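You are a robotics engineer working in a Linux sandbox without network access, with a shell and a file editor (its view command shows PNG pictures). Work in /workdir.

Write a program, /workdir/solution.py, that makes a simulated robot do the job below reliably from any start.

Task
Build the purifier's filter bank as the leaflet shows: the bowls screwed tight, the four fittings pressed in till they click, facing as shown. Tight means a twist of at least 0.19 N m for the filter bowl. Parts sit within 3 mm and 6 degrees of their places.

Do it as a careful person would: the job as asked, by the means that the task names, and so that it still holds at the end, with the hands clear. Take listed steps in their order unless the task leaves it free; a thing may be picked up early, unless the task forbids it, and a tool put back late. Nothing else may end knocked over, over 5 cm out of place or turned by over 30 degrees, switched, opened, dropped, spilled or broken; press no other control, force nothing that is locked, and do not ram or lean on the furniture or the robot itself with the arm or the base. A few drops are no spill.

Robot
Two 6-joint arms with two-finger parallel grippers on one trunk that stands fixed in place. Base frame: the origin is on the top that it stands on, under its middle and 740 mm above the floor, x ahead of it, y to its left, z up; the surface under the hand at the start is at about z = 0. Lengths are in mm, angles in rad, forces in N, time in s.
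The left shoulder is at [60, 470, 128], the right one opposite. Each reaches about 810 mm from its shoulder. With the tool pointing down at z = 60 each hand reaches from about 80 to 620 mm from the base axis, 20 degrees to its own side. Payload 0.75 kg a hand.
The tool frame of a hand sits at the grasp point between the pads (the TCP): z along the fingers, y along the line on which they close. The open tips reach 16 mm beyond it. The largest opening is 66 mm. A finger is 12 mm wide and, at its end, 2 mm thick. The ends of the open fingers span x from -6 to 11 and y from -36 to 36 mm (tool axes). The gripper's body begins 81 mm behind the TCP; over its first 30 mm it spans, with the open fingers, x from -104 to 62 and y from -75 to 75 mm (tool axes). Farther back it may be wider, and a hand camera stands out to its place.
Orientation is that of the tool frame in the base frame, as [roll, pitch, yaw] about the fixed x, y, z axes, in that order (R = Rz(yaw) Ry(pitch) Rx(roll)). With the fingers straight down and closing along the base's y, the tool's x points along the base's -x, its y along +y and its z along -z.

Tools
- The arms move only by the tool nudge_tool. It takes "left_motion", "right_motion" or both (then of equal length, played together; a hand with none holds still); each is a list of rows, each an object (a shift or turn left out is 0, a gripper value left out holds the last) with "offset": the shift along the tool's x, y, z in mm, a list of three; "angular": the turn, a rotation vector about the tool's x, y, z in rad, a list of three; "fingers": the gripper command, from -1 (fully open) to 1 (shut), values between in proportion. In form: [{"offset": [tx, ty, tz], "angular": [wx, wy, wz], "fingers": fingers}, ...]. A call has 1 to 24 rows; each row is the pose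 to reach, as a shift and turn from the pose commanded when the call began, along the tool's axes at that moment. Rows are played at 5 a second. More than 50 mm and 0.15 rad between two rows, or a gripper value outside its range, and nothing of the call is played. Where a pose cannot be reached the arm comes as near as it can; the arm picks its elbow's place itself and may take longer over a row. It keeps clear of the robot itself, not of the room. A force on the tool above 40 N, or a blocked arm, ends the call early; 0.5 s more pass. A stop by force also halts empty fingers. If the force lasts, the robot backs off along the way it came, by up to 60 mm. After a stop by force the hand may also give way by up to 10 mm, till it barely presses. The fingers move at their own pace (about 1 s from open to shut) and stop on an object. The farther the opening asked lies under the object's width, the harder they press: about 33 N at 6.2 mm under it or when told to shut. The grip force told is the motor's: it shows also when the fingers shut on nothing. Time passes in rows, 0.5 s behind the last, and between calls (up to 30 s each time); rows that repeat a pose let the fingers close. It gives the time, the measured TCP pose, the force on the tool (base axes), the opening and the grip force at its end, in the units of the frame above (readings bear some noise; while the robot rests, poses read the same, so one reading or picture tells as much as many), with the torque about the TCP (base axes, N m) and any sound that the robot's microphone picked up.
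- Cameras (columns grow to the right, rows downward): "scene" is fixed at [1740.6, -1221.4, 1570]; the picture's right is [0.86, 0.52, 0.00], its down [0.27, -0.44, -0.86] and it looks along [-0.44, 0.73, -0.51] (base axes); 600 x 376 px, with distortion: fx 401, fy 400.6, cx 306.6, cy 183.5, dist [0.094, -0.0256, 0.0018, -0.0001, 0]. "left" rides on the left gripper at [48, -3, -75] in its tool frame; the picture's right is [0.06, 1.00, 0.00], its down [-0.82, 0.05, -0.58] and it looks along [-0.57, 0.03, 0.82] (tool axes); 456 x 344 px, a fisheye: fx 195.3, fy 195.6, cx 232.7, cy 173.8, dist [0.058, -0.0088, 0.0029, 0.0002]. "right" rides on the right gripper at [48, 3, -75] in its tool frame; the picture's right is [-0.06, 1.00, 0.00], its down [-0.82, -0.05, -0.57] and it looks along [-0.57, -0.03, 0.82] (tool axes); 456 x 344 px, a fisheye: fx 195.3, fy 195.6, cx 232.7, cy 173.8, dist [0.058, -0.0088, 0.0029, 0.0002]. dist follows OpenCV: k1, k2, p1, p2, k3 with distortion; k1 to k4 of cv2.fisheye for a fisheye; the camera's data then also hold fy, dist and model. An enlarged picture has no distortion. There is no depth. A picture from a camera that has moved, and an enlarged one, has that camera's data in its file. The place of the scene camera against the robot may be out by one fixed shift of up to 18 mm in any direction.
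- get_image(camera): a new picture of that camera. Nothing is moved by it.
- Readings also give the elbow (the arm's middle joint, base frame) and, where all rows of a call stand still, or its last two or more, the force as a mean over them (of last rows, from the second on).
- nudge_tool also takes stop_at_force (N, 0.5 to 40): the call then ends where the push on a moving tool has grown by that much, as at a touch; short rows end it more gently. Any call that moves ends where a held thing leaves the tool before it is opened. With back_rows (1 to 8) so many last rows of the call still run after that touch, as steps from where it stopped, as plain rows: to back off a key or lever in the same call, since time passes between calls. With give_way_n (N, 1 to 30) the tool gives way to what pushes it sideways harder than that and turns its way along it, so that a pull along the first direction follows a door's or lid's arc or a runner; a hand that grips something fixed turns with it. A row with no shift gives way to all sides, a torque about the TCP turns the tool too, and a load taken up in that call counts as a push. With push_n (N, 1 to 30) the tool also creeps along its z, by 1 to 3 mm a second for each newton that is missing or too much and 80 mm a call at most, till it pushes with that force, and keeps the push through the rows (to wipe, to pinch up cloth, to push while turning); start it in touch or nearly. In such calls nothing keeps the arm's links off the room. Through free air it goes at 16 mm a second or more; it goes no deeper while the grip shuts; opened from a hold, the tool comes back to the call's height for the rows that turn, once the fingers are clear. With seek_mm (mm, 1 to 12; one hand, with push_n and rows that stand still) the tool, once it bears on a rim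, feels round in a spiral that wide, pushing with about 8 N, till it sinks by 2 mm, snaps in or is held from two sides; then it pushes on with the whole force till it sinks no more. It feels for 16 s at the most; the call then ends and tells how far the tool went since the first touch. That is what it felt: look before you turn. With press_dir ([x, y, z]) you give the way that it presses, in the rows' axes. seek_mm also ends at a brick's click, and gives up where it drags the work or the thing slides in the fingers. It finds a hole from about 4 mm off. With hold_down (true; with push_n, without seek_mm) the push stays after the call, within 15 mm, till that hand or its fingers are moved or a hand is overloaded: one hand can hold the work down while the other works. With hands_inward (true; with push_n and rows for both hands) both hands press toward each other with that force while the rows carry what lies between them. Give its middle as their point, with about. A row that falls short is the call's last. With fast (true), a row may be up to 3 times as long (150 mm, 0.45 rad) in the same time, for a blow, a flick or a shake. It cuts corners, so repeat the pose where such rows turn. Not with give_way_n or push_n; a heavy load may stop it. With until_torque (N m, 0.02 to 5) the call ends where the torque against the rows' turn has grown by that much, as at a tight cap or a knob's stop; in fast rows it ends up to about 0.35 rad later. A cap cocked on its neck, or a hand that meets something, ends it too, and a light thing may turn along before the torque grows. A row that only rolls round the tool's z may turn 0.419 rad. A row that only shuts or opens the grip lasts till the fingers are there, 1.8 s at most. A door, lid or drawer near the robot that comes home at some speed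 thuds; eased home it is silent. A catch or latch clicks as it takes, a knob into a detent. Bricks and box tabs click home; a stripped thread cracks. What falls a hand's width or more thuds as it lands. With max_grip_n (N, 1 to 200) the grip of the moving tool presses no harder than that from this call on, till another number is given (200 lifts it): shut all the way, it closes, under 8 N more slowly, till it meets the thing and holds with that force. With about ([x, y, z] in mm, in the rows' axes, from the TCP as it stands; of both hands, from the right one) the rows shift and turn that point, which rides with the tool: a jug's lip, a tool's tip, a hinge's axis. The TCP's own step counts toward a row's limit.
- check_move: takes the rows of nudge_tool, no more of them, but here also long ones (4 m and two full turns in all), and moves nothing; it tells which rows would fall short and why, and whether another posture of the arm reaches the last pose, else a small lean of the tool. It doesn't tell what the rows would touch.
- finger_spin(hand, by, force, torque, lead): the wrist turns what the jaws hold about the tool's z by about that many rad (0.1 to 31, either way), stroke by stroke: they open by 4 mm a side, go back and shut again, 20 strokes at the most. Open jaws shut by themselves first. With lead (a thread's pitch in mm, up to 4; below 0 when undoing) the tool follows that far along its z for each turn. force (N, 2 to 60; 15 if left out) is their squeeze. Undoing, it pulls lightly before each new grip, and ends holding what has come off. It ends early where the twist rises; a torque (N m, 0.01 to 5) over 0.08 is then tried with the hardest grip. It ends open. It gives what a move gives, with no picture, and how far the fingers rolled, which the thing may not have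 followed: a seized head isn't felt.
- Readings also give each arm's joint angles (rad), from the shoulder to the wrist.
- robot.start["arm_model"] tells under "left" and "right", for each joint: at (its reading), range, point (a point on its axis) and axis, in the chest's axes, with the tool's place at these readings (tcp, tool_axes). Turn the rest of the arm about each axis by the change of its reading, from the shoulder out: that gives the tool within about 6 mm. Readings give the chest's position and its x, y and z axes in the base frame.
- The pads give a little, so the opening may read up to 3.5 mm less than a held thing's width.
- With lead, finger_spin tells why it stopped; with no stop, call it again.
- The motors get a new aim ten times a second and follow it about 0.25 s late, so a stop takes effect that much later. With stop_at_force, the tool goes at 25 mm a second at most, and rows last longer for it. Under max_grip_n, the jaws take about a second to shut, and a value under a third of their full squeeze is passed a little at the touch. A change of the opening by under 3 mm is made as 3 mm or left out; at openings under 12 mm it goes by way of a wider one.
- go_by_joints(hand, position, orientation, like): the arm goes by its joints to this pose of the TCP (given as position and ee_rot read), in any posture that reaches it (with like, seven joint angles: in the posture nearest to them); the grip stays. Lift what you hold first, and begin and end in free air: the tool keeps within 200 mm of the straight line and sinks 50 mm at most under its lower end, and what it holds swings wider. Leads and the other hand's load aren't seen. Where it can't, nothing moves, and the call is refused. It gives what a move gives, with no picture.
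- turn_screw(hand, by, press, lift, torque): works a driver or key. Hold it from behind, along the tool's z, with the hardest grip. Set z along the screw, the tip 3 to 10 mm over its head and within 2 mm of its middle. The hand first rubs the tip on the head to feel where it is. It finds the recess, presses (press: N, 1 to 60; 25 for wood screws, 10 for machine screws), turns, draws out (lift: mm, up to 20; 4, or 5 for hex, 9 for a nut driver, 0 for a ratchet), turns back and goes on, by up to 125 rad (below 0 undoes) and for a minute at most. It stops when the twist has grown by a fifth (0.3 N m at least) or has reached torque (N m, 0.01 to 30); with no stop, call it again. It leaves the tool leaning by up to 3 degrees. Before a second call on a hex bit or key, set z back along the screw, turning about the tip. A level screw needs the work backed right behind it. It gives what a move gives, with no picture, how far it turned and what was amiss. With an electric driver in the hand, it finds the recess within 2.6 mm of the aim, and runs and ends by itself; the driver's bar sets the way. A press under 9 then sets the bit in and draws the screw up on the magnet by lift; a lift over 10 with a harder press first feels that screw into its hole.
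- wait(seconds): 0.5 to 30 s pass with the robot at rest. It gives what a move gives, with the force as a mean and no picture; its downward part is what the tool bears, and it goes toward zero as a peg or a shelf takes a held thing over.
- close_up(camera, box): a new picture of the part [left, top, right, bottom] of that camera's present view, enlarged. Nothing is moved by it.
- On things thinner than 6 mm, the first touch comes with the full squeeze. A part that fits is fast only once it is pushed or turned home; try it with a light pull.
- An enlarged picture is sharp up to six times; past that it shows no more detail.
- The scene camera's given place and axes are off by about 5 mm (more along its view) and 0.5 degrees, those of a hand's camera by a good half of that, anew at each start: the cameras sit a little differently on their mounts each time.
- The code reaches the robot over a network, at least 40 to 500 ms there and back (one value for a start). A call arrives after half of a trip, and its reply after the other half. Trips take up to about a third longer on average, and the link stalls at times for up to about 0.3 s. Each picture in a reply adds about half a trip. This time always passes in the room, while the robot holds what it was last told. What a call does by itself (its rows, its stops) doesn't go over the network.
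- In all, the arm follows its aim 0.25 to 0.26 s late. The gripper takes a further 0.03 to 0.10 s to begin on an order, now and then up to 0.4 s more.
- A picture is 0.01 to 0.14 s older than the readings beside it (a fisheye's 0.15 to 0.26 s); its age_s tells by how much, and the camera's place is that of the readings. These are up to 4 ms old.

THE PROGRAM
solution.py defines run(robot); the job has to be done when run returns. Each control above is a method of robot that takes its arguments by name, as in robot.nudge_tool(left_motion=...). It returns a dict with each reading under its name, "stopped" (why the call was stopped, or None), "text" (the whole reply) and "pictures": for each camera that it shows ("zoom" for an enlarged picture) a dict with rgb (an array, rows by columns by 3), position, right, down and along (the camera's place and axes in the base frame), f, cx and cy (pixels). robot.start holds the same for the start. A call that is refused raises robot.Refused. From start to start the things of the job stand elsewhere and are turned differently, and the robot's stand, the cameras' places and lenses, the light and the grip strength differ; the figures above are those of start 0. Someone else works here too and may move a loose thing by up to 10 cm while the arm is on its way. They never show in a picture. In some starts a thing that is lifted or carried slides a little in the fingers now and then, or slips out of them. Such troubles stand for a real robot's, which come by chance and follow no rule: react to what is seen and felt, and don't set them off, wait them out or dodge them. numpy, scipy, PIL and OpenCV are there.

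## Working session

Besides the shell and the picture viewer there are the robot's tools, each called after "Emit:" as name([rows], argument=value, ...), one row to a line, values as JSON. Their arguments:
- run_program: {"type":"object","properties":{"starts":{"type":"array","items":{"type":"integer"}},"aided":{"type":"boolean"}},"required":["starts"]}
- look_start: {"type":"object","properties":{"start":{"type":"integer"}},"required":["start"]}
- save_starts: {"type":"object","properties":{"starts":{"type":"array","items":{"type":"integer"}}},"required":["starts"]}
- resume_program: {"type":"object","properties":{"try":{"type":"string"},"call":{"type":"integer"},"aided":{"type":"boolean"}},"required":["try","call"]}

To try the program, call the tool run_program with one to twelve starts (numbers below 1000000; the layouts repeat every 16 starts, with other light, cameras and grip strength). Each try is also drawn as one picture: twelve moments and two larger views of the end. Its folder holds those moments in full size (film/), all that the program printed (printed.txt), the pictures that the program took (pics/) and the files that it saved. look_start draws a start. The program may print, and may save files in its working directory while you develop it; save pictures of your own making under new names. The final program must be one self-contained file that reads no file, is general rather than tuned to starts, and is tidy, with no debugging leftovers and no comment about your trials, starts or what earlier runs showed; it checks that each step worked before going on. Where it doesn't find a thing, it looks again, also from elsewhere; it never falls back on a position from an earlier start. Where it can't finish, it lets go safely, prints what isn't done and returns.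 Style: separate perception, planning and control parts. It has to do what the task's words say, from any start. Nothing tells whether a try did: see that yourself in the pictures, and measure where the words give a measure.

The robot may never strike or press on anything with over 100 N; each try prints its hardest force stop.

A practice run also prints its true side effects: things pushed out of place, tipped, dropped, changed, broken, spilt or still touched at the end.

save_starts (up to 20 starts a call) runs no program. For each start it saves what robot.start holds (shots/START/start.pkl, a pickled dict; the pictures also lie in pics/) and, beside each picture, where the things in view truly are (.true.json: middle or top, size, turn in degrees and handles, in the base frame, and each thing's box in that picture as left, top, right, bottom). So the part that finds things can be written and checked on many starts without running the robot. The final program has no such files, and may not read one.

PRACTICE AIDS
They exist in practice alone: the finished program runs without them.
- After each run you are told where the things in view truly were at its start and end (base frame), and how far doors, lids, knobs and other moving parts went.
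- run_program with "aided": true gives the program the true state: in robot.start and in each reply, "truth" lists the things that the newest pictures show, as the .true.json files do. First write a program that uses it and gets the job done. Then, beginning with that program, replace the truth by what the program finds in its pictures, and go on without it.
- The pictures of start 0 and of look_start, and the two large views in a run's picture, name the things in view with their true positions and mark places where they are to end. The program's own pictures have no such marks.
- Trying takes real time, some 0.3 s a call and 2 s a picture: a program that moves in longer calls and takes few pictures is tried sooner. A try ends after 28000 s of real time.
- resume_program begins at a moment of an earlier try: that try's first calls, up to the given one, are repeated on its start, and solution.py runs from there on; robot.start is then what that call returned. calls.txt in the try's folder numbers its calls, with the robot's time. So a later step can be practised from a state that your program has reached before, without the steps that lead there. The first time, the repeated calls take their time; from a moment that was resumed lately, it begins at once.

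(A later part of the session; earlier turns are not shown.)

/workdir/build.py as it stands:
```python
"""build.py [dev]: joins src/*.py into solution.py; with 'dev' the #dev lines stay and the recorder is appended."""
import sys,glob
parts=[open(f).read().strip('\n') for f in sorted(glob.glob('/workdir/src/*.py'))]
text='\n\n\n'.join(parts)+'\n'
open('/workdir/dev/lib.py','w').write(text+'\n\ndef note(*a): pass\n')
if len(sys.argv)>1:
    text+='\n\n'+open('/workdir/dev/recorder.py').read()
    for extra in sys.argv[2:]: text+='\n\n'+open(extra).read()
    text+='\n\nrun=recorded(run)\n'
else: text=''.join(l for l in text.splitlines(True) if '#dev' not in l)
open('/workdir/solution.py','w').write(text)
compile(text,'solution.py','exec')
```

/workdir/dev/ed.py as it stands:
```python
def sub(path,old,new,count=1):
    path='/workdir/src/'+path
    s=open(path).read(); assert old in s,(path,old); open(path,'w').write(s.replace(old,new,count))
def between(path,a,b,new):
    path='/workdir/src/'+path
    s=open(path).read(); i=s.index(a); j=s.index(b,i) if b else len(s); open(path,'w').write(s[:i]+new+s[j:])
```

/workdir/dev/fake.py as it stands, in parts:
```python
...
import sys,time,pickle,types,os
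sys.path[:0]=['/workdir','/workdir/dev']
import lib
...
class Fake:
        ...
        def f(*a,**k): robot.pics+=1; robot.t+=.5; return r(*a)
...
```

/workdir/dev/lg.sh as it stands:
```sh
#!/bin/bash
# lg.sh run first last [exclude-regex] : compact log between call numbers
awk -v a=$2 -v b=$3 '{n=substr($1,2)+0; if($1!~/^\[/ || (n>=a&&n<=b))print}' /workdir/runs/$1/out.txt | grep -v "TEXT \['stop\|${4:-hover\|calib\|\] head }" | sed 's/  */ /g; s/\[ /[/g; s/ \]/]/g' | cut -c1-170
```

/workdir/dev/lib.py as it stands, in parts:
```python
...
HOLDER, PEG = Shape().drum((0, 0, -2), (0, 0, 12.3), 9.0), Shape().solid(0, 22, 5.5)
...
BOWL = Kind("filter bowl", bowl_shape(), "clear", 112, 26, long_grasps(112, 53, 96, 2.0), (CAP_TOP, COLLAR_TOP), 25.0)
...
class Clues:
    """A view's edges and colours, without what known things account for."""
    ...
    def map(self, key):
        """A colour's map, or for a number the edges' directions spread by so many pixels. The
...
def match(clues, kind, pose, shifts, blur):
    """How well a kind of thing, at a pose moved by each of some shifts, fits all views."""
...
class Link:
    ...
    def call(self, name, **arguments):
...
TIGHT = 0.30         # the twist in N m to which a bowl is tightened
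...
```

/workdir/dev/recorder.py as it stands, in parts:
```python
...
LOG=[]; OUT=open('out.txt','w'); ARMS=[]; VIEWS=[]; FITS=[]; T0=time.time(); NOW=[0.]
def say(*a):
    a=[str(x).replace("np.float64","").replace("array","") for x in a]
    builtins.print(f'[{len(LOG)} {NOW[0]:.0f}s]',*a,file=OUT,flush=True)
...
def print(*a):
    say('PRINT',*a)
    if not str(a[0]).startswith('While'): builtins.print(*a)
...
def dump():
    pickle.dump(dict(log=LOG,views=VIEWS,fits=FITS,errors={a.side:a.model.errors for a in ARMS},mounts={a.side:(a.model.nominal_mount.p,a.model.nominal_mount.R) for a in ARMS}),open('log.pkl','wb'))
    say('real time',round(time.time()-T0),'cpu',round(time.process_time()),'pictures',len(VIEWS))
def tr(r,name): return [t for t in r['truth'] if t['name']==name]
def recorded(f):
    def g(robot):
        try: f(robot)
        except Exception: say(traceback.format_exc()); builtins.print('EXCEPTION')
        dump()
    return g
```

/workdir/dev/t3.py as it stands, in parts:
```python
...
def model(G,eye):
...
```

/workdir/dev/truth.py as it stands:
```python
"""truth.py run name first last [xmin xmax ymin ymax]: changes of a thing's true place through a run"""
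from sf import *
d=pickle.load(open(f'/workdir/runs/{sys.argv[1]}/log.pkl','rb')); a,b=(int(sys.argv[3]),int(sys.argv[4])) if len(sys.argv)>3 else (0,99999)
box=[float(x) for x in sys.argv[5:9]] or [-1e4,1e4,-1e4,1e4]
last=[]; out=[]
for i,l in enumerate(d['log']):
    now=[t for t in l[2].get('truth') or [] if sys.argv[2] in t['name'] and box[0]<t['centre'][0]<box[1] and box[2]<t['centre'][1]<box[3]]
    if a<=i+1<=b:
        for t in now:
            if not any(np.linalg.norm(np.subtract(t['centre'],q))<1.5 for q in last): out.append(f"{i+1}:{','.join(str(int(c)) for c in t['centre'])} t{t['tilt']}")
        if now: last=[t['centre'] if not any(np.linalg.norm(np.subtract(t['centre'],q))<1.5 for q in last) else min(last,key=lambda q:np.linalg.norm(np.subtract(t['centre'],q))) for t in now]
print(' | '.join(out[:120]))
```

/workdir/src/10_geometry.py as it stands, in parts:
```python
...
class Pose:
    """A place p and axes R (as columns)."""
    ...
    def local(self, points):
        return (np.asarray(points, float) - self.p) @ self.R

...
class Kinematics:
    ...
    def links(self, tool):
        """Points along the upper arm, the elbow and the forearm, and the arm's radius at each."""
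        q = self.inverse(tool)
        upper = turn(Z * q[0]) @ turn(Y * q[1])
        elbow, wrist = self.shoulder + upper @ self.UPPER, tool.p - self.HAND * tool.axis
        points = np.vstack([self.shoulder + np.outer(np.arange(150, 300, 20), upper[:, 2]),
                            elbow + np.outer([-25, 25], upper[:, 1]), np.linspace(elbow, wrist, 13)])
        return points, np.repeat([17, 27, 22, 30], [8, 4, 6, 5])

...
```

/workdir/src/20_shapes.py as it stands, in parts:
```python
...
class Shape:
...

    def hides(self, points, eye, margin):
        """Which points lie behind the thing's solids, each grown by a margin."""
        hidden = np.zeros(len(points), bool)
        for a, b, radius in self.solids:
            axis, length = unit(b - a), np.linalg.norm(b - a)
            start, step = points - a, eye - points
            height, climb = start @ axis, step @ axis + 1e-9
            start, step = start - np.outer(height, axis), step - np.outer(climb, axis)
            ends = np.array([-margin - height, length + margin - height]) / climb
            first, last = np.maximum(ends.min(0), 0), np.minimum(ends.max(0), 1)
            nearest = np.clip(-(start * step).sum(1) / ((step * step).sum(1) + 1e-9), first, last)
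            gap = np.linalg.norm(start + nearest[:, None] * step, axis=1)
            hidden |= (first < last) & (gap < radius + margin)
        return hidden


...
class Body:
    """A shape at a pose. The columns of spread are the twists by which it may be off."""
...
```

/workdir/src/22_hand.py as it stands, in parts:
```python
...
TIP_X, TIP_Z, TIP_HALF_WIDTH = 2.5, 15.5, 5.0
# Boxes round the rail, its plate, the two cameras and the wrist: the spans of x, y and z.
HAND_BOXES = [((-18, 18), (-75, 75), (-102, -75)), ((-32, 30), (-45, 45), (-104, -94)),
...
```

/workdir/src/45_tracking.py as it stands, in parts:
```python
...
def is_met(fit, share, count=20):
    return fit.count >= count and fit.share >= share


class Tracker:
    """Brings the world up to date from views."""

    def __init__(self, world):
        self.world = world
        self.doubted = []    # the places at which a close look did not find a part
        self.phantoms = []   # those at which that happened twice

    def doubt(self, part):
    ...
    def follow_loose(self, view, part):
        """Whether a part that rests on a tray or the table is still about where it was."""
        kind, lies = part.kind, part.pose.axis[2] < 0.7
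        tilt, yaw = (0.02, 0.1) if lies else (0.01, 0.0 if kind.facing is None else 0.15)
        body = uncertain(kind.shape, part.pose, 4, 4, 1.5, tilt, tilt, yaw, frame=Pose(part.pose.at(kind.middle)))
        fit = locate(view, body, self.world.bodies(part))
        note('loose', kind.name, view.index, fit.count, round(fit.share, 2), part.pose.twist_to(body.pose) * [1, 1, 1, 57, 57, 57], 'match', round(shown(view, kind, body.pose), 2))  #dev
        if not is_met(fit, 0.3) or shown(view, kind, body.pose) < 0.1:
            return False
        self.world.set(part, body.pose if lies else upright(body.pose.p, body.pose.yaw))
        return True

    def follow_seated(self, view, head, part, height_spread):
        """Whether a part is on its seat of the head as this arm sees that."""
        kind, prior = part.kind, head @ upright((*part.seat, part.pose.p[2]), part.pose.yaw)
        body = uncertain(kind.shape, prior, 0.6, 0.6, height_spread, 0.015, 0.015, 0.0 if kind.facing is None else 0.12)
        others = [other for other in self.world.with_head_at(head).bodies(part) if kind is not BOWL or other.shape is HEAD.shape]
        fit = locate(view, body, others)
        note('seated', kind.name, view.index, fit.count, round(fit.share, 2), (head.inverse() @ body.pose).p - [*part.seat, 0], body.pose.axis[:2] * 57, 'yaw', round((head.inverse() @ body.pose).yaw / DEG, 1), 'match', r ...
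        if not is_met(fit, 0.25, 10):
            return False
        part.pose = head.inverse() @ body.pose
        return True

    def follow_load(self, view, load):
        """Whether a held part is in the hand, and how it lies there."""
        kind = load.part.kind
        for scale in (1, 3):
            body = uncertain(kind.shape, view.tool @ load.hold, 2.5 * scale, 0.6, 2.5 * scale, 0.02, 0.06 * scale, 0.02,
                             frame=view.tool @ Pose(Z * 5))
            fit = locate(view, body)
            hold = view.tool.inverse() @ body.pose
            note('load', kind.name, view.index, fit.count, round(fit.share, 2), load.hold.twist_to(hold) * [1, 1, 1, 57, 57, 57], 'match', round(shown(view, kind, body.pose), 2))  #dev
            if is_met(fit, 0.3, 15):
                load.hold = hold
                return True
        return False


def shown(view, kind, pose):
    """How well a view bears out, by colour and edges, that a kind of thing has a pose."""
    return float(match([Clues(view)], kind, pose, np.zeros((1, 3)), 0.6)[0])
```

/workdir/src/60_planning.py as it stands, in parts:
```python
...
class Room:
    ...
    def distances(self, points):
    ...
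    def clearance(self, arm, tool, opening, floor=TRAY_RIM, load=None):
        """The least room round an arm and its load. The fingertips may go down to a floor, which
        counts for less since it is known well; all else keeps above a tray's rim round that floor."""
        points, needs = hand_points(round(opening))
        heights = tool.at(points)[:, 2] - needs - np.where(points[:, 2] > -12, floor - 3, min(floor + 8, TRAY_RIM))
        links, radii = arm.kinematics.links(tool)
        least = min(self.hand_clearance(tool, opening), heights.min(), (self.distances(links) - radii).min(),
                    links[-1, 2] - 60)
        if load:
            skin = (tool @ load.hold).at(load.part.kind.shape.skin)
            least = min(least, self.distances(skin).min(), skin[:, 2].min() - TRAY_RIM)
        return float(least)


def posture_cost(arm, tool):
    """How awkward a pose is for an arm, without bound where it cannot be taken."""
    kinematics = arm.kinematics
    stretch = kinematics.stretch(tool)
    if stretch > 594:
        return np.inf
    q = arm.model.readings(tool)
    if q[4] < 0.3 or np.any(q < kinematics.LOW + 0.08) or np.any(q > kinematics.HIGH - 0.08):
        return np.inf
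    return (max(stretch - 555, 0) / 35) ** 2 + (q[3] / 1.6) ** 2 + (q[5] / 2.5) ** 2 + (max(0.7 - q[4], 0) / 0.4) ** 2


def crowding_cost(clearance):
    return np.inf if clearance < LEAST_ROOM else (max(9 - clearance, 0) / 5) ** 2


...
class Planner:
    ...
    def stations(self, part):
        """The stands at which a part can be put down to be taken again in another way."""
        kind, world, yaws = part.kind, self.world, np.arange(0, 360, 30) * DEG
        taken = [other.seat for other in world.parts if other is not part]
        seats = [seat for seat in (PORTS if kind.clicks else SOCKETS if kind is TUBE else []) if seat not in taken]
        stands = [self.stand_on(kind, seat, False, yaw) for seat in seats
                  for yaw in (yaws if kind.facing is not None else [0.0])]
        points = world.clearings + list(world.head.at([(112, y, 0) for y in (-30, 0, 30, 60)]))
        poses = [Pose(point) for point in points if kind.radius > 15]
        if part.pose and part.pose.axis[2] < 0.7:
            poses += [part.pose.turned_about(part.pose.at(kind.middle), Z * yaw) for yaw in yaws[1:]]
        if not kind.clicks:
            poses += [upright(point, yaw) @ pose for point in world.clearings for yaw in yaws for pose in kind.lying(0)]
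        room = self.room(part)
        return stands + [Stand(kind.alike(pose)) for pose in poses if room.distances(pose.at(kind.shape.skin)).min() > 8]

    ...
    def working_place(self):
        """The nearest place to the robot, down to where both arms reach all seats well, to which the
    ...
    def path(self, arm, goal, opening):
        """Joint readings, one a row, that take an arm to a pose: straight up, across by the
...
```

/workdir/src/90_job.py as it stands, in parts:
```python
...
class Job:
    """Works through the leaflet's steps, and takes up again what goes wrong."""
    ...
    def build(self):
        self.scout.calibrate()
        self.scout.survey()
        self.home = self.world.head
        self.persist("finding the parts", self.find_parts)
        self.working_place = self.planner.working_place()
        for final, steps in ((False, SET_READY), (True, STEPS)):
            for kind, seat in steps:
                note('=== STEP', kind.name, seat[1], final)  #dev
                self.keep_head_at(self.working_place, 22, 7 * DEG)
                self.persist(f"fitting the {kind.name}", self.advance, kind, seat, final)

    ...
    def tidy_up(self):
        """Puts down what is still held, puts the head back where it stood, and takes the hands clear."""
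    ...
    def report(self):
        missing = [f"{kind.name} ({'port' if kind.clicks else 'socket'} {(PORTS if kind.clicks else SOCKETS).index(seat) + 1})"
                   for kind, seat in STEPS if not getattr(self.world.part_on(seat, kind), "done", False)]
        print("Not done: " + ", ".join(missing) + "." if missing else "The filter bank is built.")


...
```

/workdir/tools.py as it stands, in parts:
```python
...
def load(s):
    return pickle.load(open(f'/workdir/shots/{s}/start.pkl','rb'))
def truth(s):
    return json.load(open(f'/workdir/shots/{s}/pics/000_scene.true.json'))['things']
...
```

```bash
cd /workdir
cat >> dev/recorder.py <<'E'

# ---- states for resuming
OPT=dict(RESUME=None,STOP_AT=None,MAX_TIME=1e9,MAX_TROUBLES=1e9,PUT_BACK=True)
class Abort(BaseException): pass
JOB=[]
def _p(p): return None if p is None else (p.p,p.R)
def _u(p): return None if p is None else Pose(*p)
def save_state():
    j=JOB[0]; w=j.world; st=j.arms[0].link.robot.start
    pickle.dump(dict(start={k:v for k,v in st.items() if k!='truth'},head=_p(w.head),leaflet=_p(w.leaflet),parts=[(_p(p.pose),p.seat,p.done,p.near) for p in w.parts],
        holders=[(b.shape is PEG,_p(b.pose)) for b in w.holders],clearings=w.clearings,home=_p(j.home),working=_p(j.working_place),
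        arms=[(a.model.errors,a.sag,_p(a.commanded),a.in_step) for a in j.arms]),open(f'state_{len(LOG)+OFFSET[0]}.pkl','wb'))
OFFSET=[0]
def note(*a):
    say(*a)
    if a[0]=='=== STEP':
        save_state()
        if OPT['STOP_AT'] and OPT['STOP_AT'] in ' '.join(map(str,a[1:])): raise Abort()
    if NOW[0]>OPT['MAX_TIME']: raise Abort()
_jinit=Job.__init__
def _jinit2(self,robot): _jinit(self,robot); JOB.append(self)
Job.__init__=_jinit2
class Proxy:
    def __init__(self,robot,start): self._r,self.start=robot,start
    def __getattr__(self,n): return getattr(self._r,n)
def resumed(robot,path):
    s=pickle.load(open('/workdir/runs/'+path,'rb')); j=Job(Proxy(robot,s['start'])); w=j.world
    OFFSET[0]=int(path.split('_')[-1].split('.')[0])
    w.head,w.leaflet,w.clearings,j.home,j.working_place=_u(s['head']),_u(s['leaflet']),s['clearings'],_u(s['home']),_u(s['working'])
    for p,(pose,seat,done,near) in zip(w.parts,s['parts']): p.pose,p.seat,p.done,p.near=_u(pose),seat,done,near
    w.holders=[Body(PEG if peg else HOLDER,_u(p)) for peg,p in s['holders']]
    for a,(e,sag,c,step) in zip(j.arms,s['arms']): a.model.errors,a.sag,a.commanded,a.in_step=e,sag,_u(c),step
    j.arms[0].link.call('wait',seconds=0.5)
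    return j
def recorded(f):
    def g(robot):
        try:
            if OPT['RESUME']:
                j=resumed(robot,OPT['RESUME'])
                if OPT.get('EXPERIMENT'): OPT['EXPERIMENT'](j)
                else:
                    try: j.work_through()
                    except (Trouble,Hopeless) as t: print(f'Giving up: {t}.')
                    j.tidy_up(); j.report()
            else: f(robot)
        except Abort: say('ABORTED')
        except Exception: say(traceback.format_exc()); builtins.print('EXCEPTION')
        dump()
    return g
E
python3 - <<'E'
import sys; sys.path.insert(0,'/workdir/dev')
from ed import *
s=open('/workdir/dev/recorder.py').read()
a=s.index('def recorded(f):'); b=s.index('# ---- states'); s=s[:a]+s[b:]
open('/workdir/dev/recorder.py','w').write(s)
sub('90_job.py','''        self.working_place = self.planner.working_place()
        for final''','''        self.working_place = self.planner.working_place()
        self.work_through()

    def work_through(self):
        for final''')
# links
sub('10_geometry.py','np.repeat([17, 27, 22, 30], [8, 4, 6, 5])','np.repeat([17, 26, 24, 33], [8, 4, 5, 6])')
sub('60_planning.py','''        """The least room round an arm and its load. The fingertips may go down to a floor, which
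        counts for less since it is known well; all else keeps above a tray's rim round that floor."""''','''        """The least room round an arm and its load; that round its links counts half. The fingertips
        may go down to a floor, which is known well; all else keeps above a tray's rim round that floor."""''')
sub('60_planning.py','(self.distances(links) - radii).min(),','(self.distances(links) - radii).min() / 2,')
sub('60_planning.py','(max(9 - clearance, 0) / 5) ** 2','(max(9 - clearance, 0) / 3.3) ** 2')
sub('60_planning.py','(max(stretch - 555, 0) / 35) ** 2','(max(stretch - 545, 0) / 25) ** 2')
# vision acceptance
sub('20_shapes.py','''    def hides(self, points, eye, margin):''','''    def contains(self, point, margin):
        return bool(self.hides(point[None], point + 1e-3, margin)[0])

    def hides(self, points, eye, margin):''')
sub('45_tracking.py','''        if not is_met(fit, 0.3) or shown(view, kind, body.pose) < 0.1:
            return False''','''        if not is_seen(view, kind, body, fit):
            return False''')
sub('45_tracking.py','''        if not is_met(fit, 0.25, 10):
            return False''','''        if not is_seen(view, kind, body, fit):
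            return False''')
sub('45_tracking.py','''            if is_met(fit, 0.3, 15):''','''            if is_seen(view, kind, body, fit) and kind.shape.contains(hold.local(PAD), 8):''')
between('45_tracking.py','def shown(',None,'')
sub('45_tracking.py','''class Tracker:''','''def shown(view, kind, pose):
    """How well a view bears out, by colour and edges, that a kind of thing has a pose."""
    return float(match([Clues(view)], kind, pose, np.zeros((1, 3)), 0.6)[0])


def is_seen(view, kind, body, fit):
    return is_met(fit, 0.3 if kind is BOWL else 0.4, 12) and shown(view, kind, body.pose) > (0.08 if kind is BOWL else 0.18)


class Tracker:''')
sub('22_hand.py','# Boxes round','PAD = np.array([TIP_X, 0.0, 8.0])\n# Boxes round')
E
cat dev/fake.py | head -70
```

```text
"""runs the whole job against a kinematic fake: fake.py start.."""
import sys,time,pickle,types,os
sys.path[:0]=['/workdir','/workdir/dev']
import lib
from lib import *
from tools import load
np.set_printoptions(suppress=True,linewidth=200,precision=1)
class Fake:
    class Refused(Exception): pass
    def __init__(s,k):
        s.start=load(k); s.r=dict(s.start); s.t=0; s.calls=0; s.pics=0; s.least={}
        s.kin={d:Kinematics(np.add(s.start['chest position'],s.start['arm_model'][d]['point'][1])) for d in ('left','right')}
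        s.cmd={d:Pose(s.r[d+'_position'],Rotation.from_euler('xyz',s.r[d+'_ee_rot']).as_matrix()) for d in s.kin}
        s.q={d:s.kin[d].inverse(s.cmd[d]) for d in s.kin}
    def to(s,d,pose):
        s.cmd[d]=pose; aim=s.kin[d].inverse(pose)+Arm.SAG
        assert s.kin[d].stretch(pose)<604,('reach',s.kin[d].stretch(pose))
        s.q[d]=np.clip(s.q[d],aim-Arm.BAND,aim+Arm.BAND); p=s.kin[d].forward(s.q[d])
        s.r[d+'_position']=p.p; s.r[d+'_ee_rot']=Rotation.from_matrix(p.R).as_euler('xyz')
    def reply(s,dt): s.t+=dt; s.calls+=1; s.r.update(stopped=None,time=s.t); return dict(s.r)
    def go_by_joints(s,hand,position,orientation): s.to(hand,Pose(position,Rotation.from_euler('xyz',orientation).as_matrix())); return s.reply(2)
    def nudge_tool(s,**k):
        for d in s.kin:
            base=s.cmd[d]; last=base
            for row in k.get(d+'_motion',[]):
                p=base@Pose(row['offset'],turn(row['angular'])); tw=last.twist_to(p); last=p
                assert np.linalg.norm(tw[:3])<50 and np.linalg.norm(tw[3:])<.15
                s.to(d,p); n=len(k[d+'_motion'])
                if 'fingers' in row: s.r[d+'_grip_width']=33*(1-row['fingers']) or s.width-1.3
        return s.reply(.8+.2*n)
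def main(k):
    robot=Fake(k); job=Job(robot); w=job.world; d=pickle.load(open(f'/workdir/dev/world{k}.pkl','rb')); sc=job.scout
    def calib():
        w.head=Pose(*d['head'])
        for a in job.arms: a.travel(parking(a))
    def survey():
        w.leaflet=Pose(*d['leaflet'])
        for n,p,R in d['parts']: next(x for x in w.parts if x.kind.name==n and x.pose is None).pose=Pose(p,R)
        sc.tracker.note_trays()
    def pic(r):
        def f(*a,**k): robot.pics+=1; robot.t+=.5; return r(*a)
        return f
    sc.calibrate=calib; sc.survey=survey; sc.see_head=pic(lambda *a:w.head); sc.see_part=pic(lambda *a:True); sc.check_load=pic(lambda *a:None)
    take=job.fitter.take; tighten=job.fitter.tighten; count=[0]
    def take2(m,s): robot.width=m.grasp.width; take(m,s)
    def tighten2(p): robot.width=53; count[0]=0; tighten(p); p.done=True
    job.fitter.take=take2; job.fitter.tighten=tighten2
    def twist(self): count[0]+=1; return .5 if count[0]>46 else .1
    Arm.twist=property(twist)
    def press(self,*a): self.link.sounds='snap'
    Arm.press=press
    path=job.planner.path
    def path2(arm,goal,op):
        qs=path(arm,goal,op); room=job.planner.room_with_other_arm(arm)
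        c=[room.clearance(arm,arm.model.tool(q),max(op,arm.opening),load=arm.load) for q in qs]
        if min(c)<min(c[0],c[-1],12)-1.5 or min(c)<3 or len(qs)>45: print('   path',arm.side,len(qs),'clear',round(min(c),1),round(c[0],1),round(c[-1],1),last[0])
        return qs
    job.planner.path=path2; last=[None]
    def note(*a):
        if a[0].startswith('==='): last[0]=a[1:3]
        if VERB and a[0].startswith(('MOVE','slide','===','stroke')) or a[0]=='MOVE' and a[1]>5 or a[0].startswith('slide'): print(last[0],*a)
    lib.note=note; t=time.time()
    try: job.build()
    except (Trouble,Hopeless) as e: print('GIVE UP',last[0],e)
    job.tidy_up(); job.report(); print(k,'sim',round(robot.t),'calls',robot.calls,'pics',robot.pics,'cpu',round(time.time()-t),flush=True)
for k in sys.argv[1:]:
    VERB=k.endswith('v'); main(int(k.strip('v')))
```

```bash
cd /workdir && export OMP_NUM_THREADS=1 OPENBLAS_NUM_THREADS=1 && python3 build.py dev && cd dev && (timeout 560 python3 fake.py 0 1 2 3 5 6 > o1.txt 2>&1 & timeout 560 python3 fake.py 7 9 11 13 14 15 > o2.txt 2>&1; wait); cat o1.txt o2.txt | grep -v "slide\|   path" | sed 's/np.float64//g' | cut -c1-150
```

```text
('blue inlet elbow', -123.0) MOVE 9.0 left [524. 362.   6.] -> (46.1, -41.0) hd/lean [-84, 55]
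('rubber seal', -82.0) MOVE 6.3 left [446. 194.   4.] -> (-17.0, -82.0) hd/lean [40, 40]
('end cap', 82.0) MOVE 5.6 right [ 555. -248.    4.] -> (-17.0, 82.0) hd/lean [60, 33]
('red stopper', 41.0) MOVE 8.0 left [531. 190.   6.] -> (46.1, 41.0) hd/lean [-110, 55]
The filter bank is built.
0 sim 1169 calls 590 pics 216 cpu 29
('mineral cartridge', 82.0) MOVE 6.7 right [ 516. -289.    4.] -> (-17.0, 82.0) hd/lean [90, 45]
('end cap', 82.0) MOVE 6.1 right [ 595. -211.    4.] -> (-17.0, 82.0) hd/lean [60, 40]
('end cap', 0.0) MOVE 5.1 right [ 594. -291.    4.] -> (-17.0, 0.0) hd/lean [20, 25]
('filter bowl', -82.0) MOVE 5.3 right [ 503. -532.   28.] -> (-17.0, -82.0) hd/lean [-106, 40]
('red stopper', 41.0) MOVE 6.9 left [569. 236.   6.] -> (46.1, 41.0) hd/lean [-60, 40]
The filter bank is built.
1 sim 1193 calls 594 pics 214 cpu 35
('mineral cartridge', 82.0) MOVE 7.8 right [ 520. -284.    4.] -> (-17.0, 82.0) hd/lean [110, 45]
('end cap', 82.0) MOVE 6.3 right [ 598. -204.    4.] -> (-17.0, 82.0) hd/lean [60, 40]
('end cap', 0.0) MOVE 5.1 right [ 598. -284.    4.] -> (-17.0, 0.0) hd/lean [20, 25]
('red stopper', 41.0) MOVE 7.0 left [570. 241.   6.] -> (46.1, 41.0) hd/lean [-60, 40]
The filter bank is built.
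2 sim 1194 calls 591 pics 216 cpu 32
('blue inlet elbow', -123.0) MOVE 9.6 left [577. 348.   6.] -> (46.1, -41.0) hd/lean [-84, 45]
('rubber seal', -82.0) MOVE 6.6 left [492. 185.   4.] -> (-17.0, -82.0) hd/lean [-90, 40]
('end cap', 82.0) MOVE 5.5 right [ 592. -262.    4.] -> (-17.0, 82.0) hd/lean [50, 33]
('red stopper', 41.0) MOVE 8.2 left [576. 177.   6.] -> (46.1, 41.0) hd/lean [-90, 55]
The filter bank is built.
3 sim 1217 calls 608 pics 222 cpu 30
('blue inlet elbow', -123.0) MOVE 9.9 left [614. 368.   6.] -> (46.1, -41.0) hd/lean [-87, 45]
('rubber seal', -82.0) MOVE 6.0 left [517. 212.   4.] -> (-17.0, -82.0) hd/lean [20, 40]
('end cap', 82.0) MOVE 5.6 right [ 603. -256.    4.] -> (-17.0, 82.0) hd/lean [50, 33]
('end cap', 0.0) MOVE 5.1 right [ 603. -336.    4.] -> (-17.0, 0.0) hd/lean [10, 25]
('red stopper', 41.0) MOVE 8.2 left [600. 197.   6.] -> (46.1, 41.0) hd/lean [-90, 55]
The filter bank is built.
5 sim 1233 calls 612 pics 222 cpu 29
('blue inlet elbow', -123.0) MOVE 11.0 left [608. 409.   6.] -> (46.1, -41.0) hd/lean [-92, 35]
('end cap', 82.0) MOVE 6.1 right [ 582. -220.    4.] -> (-17.0, 82.0) hd/lean [60, 40]
('end cap', 0.0) MOVE 5.1 right [ 584. -300.    4.] -> (-17.0, 0.0) hd/lean [20, 25]
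('red stopper', 41.0) MOVE 7.2 left [587. 238.   6.] -> (46.1, 41.0) hd/lean [10, 40]
The filter bank is built.
6 sim 1226 calls 611 pics 222 cpu 34
('blue inlet elbow', -123.0) MOVE 9.7 left [595. 416.   6.] -> (46.1, -41.0) hd/lean [-84, 35]
('end cap', 82.0) MOVE 6.0 right [ 591. -210.    4.] -> (-17.0, 82.0) hd/lean [60, 40]
('end cap', 0.0) MOVE 5.1 right [ 590. -290.    4.] -> (-17.0, 0.0) hd/lean [20, 25]
('red stopper', 41.0) MOVE 7.0 left [600. 245.   6.] -> (46.1, 41.0) hd/lean [10, 40]
The filter bank is built.
7 sim 1220 calls 598 pics 220 cpu 32
('blue inlet elbow', -123.0) MOVE 10.3 left [610. 431.   6.] -> (46.1, 41.0) hd/lean [-78, 15]
('mineral cartridge', 82.0) MOVE 7.4 right [ 530. -279.    4.] -> (-17.0, 82.0) hd/lean [90, 45]
('end cap', 82.0) MOVE 6.6 right [ 607. -198.    4.] -> (-17.0, 82.0) hd/lean [60, 40]
('end cap', 0.0) MOVE 5.3 right [ 608. -279.    4.] -> (-17.0, 0.0) hd/lean [20, 25]
('red stopper', 41.0) MOVE 7.3 left [620. 259.   6.] -> (46.1, 41.0) hd/lean [10, 40]
The filter bank is built.
9 sim 1261 calls 620 pics 226 cpu 37
('blue inlet elbow', -123.0) MOVE 5.5 left [545. 406.   6.] -> (46.1, -123.0) hd/lean [-90, 55]
('end cap', 82.0) MOVE 6.1 right [ 547. -212.    4.] -> (-17.0, 82.0) hd/lean [70, 40]
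('end cap', 0.0) MOVE 5.2 right [ 546. -292.    4.] -> (-17.0, 0.0) hd/lean [40, 25]
('red stopper', 41.0) MOVE 7.1 left [530. 234.   6.] -> (46.1, 41.0) hd/lean [-70, 40]
The filter bank is built.
11 sim 1205 calls 595 pics 216 cpu 35
('blue inlet elbow', -123.0) MOVE 6.0 left [618. 418.   6.] -> (46.1, -123.0) hd/lean [-84, 55]
('mineral cartridge', 82.0) MOVE 9.4 right [ 535. -278.    4.] -> (-17.0, 82.0) hd/lean [110, 45]
('end cap', 82.0) MOVE 7.3 right [ 612. -197.    4.] -> (-17.0, 82.0) hd/lean [60, 40]
('end cap', 0.0) MOVE 5.5 right [ 613. -277.    4.] -> (-17.0, 0.0) hd/lean [40, 33]
('filter bowl', 82.0) MOVE 6.8 right [ 448. -280.    4.] -> (-17.0, 82.0) hd/lean [130, 45]
('red stopper', 41.0) MOVE 7.9 left [606. 246.   6.] -> (46.1, 41.0) hd/lean [-90, 55]
The filter bank is built.
13 sim 1206 calls 600 pics 218 cpu 31
('blue inlet elbow', -123.0) MOVE 8.5 left [530. 366.   6.] -> (46.1, -41.0) hd/lean [-93, 45]
('rubber seal', -82.0) MOVE 5.7 left [441. 203.   4.] -> (-17.0, -82.0) hd/lean [40, 40]
('end cap', 82.0) MOVE 5.7 right [ 547. -261.    4.] -> (-17.0, 82.0) hd/lean [60, 33]
('red stopper', 41.0) MOVE 7.9 left [525. 194.   6.] -> (46.1, 41.0) hd/lean [-110, 55]
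The filter bank is built.
14 sim 1174 calls 588 pics 216 cpu 30
('mineral cartridge', 82.0) MOVE 6.9 right [ 516. -308.    4.] -> (-17.0, 82.0) hd/lean [90, 45]
('end cap', 82.0) MOVE 6.3 right [ 592. -226.    4.] -> (-17.0, 82.0) hd/lean [60, 40]
('end cap', 0.0) MOVE 5.1 right [ 594. -306.    4.] -> (-17.0, 0.0) hd/lean [20, 25]
('red stopper', 41.0) MOVE 6.7 left [611. 259.   6.] -> (46.1, 41.0) hd/lean [10, 40]
The filter bank is built.
15 sim 1198 calls 595 pics 216 cpu 31
```

```bash
cd /workdir && echo "OPT.update(STOP_AT='rubber seal',MAX_TIME=700)" > dev/opt.py && python3 build.py dev dev/opt.py
```

```text
(no output)
```

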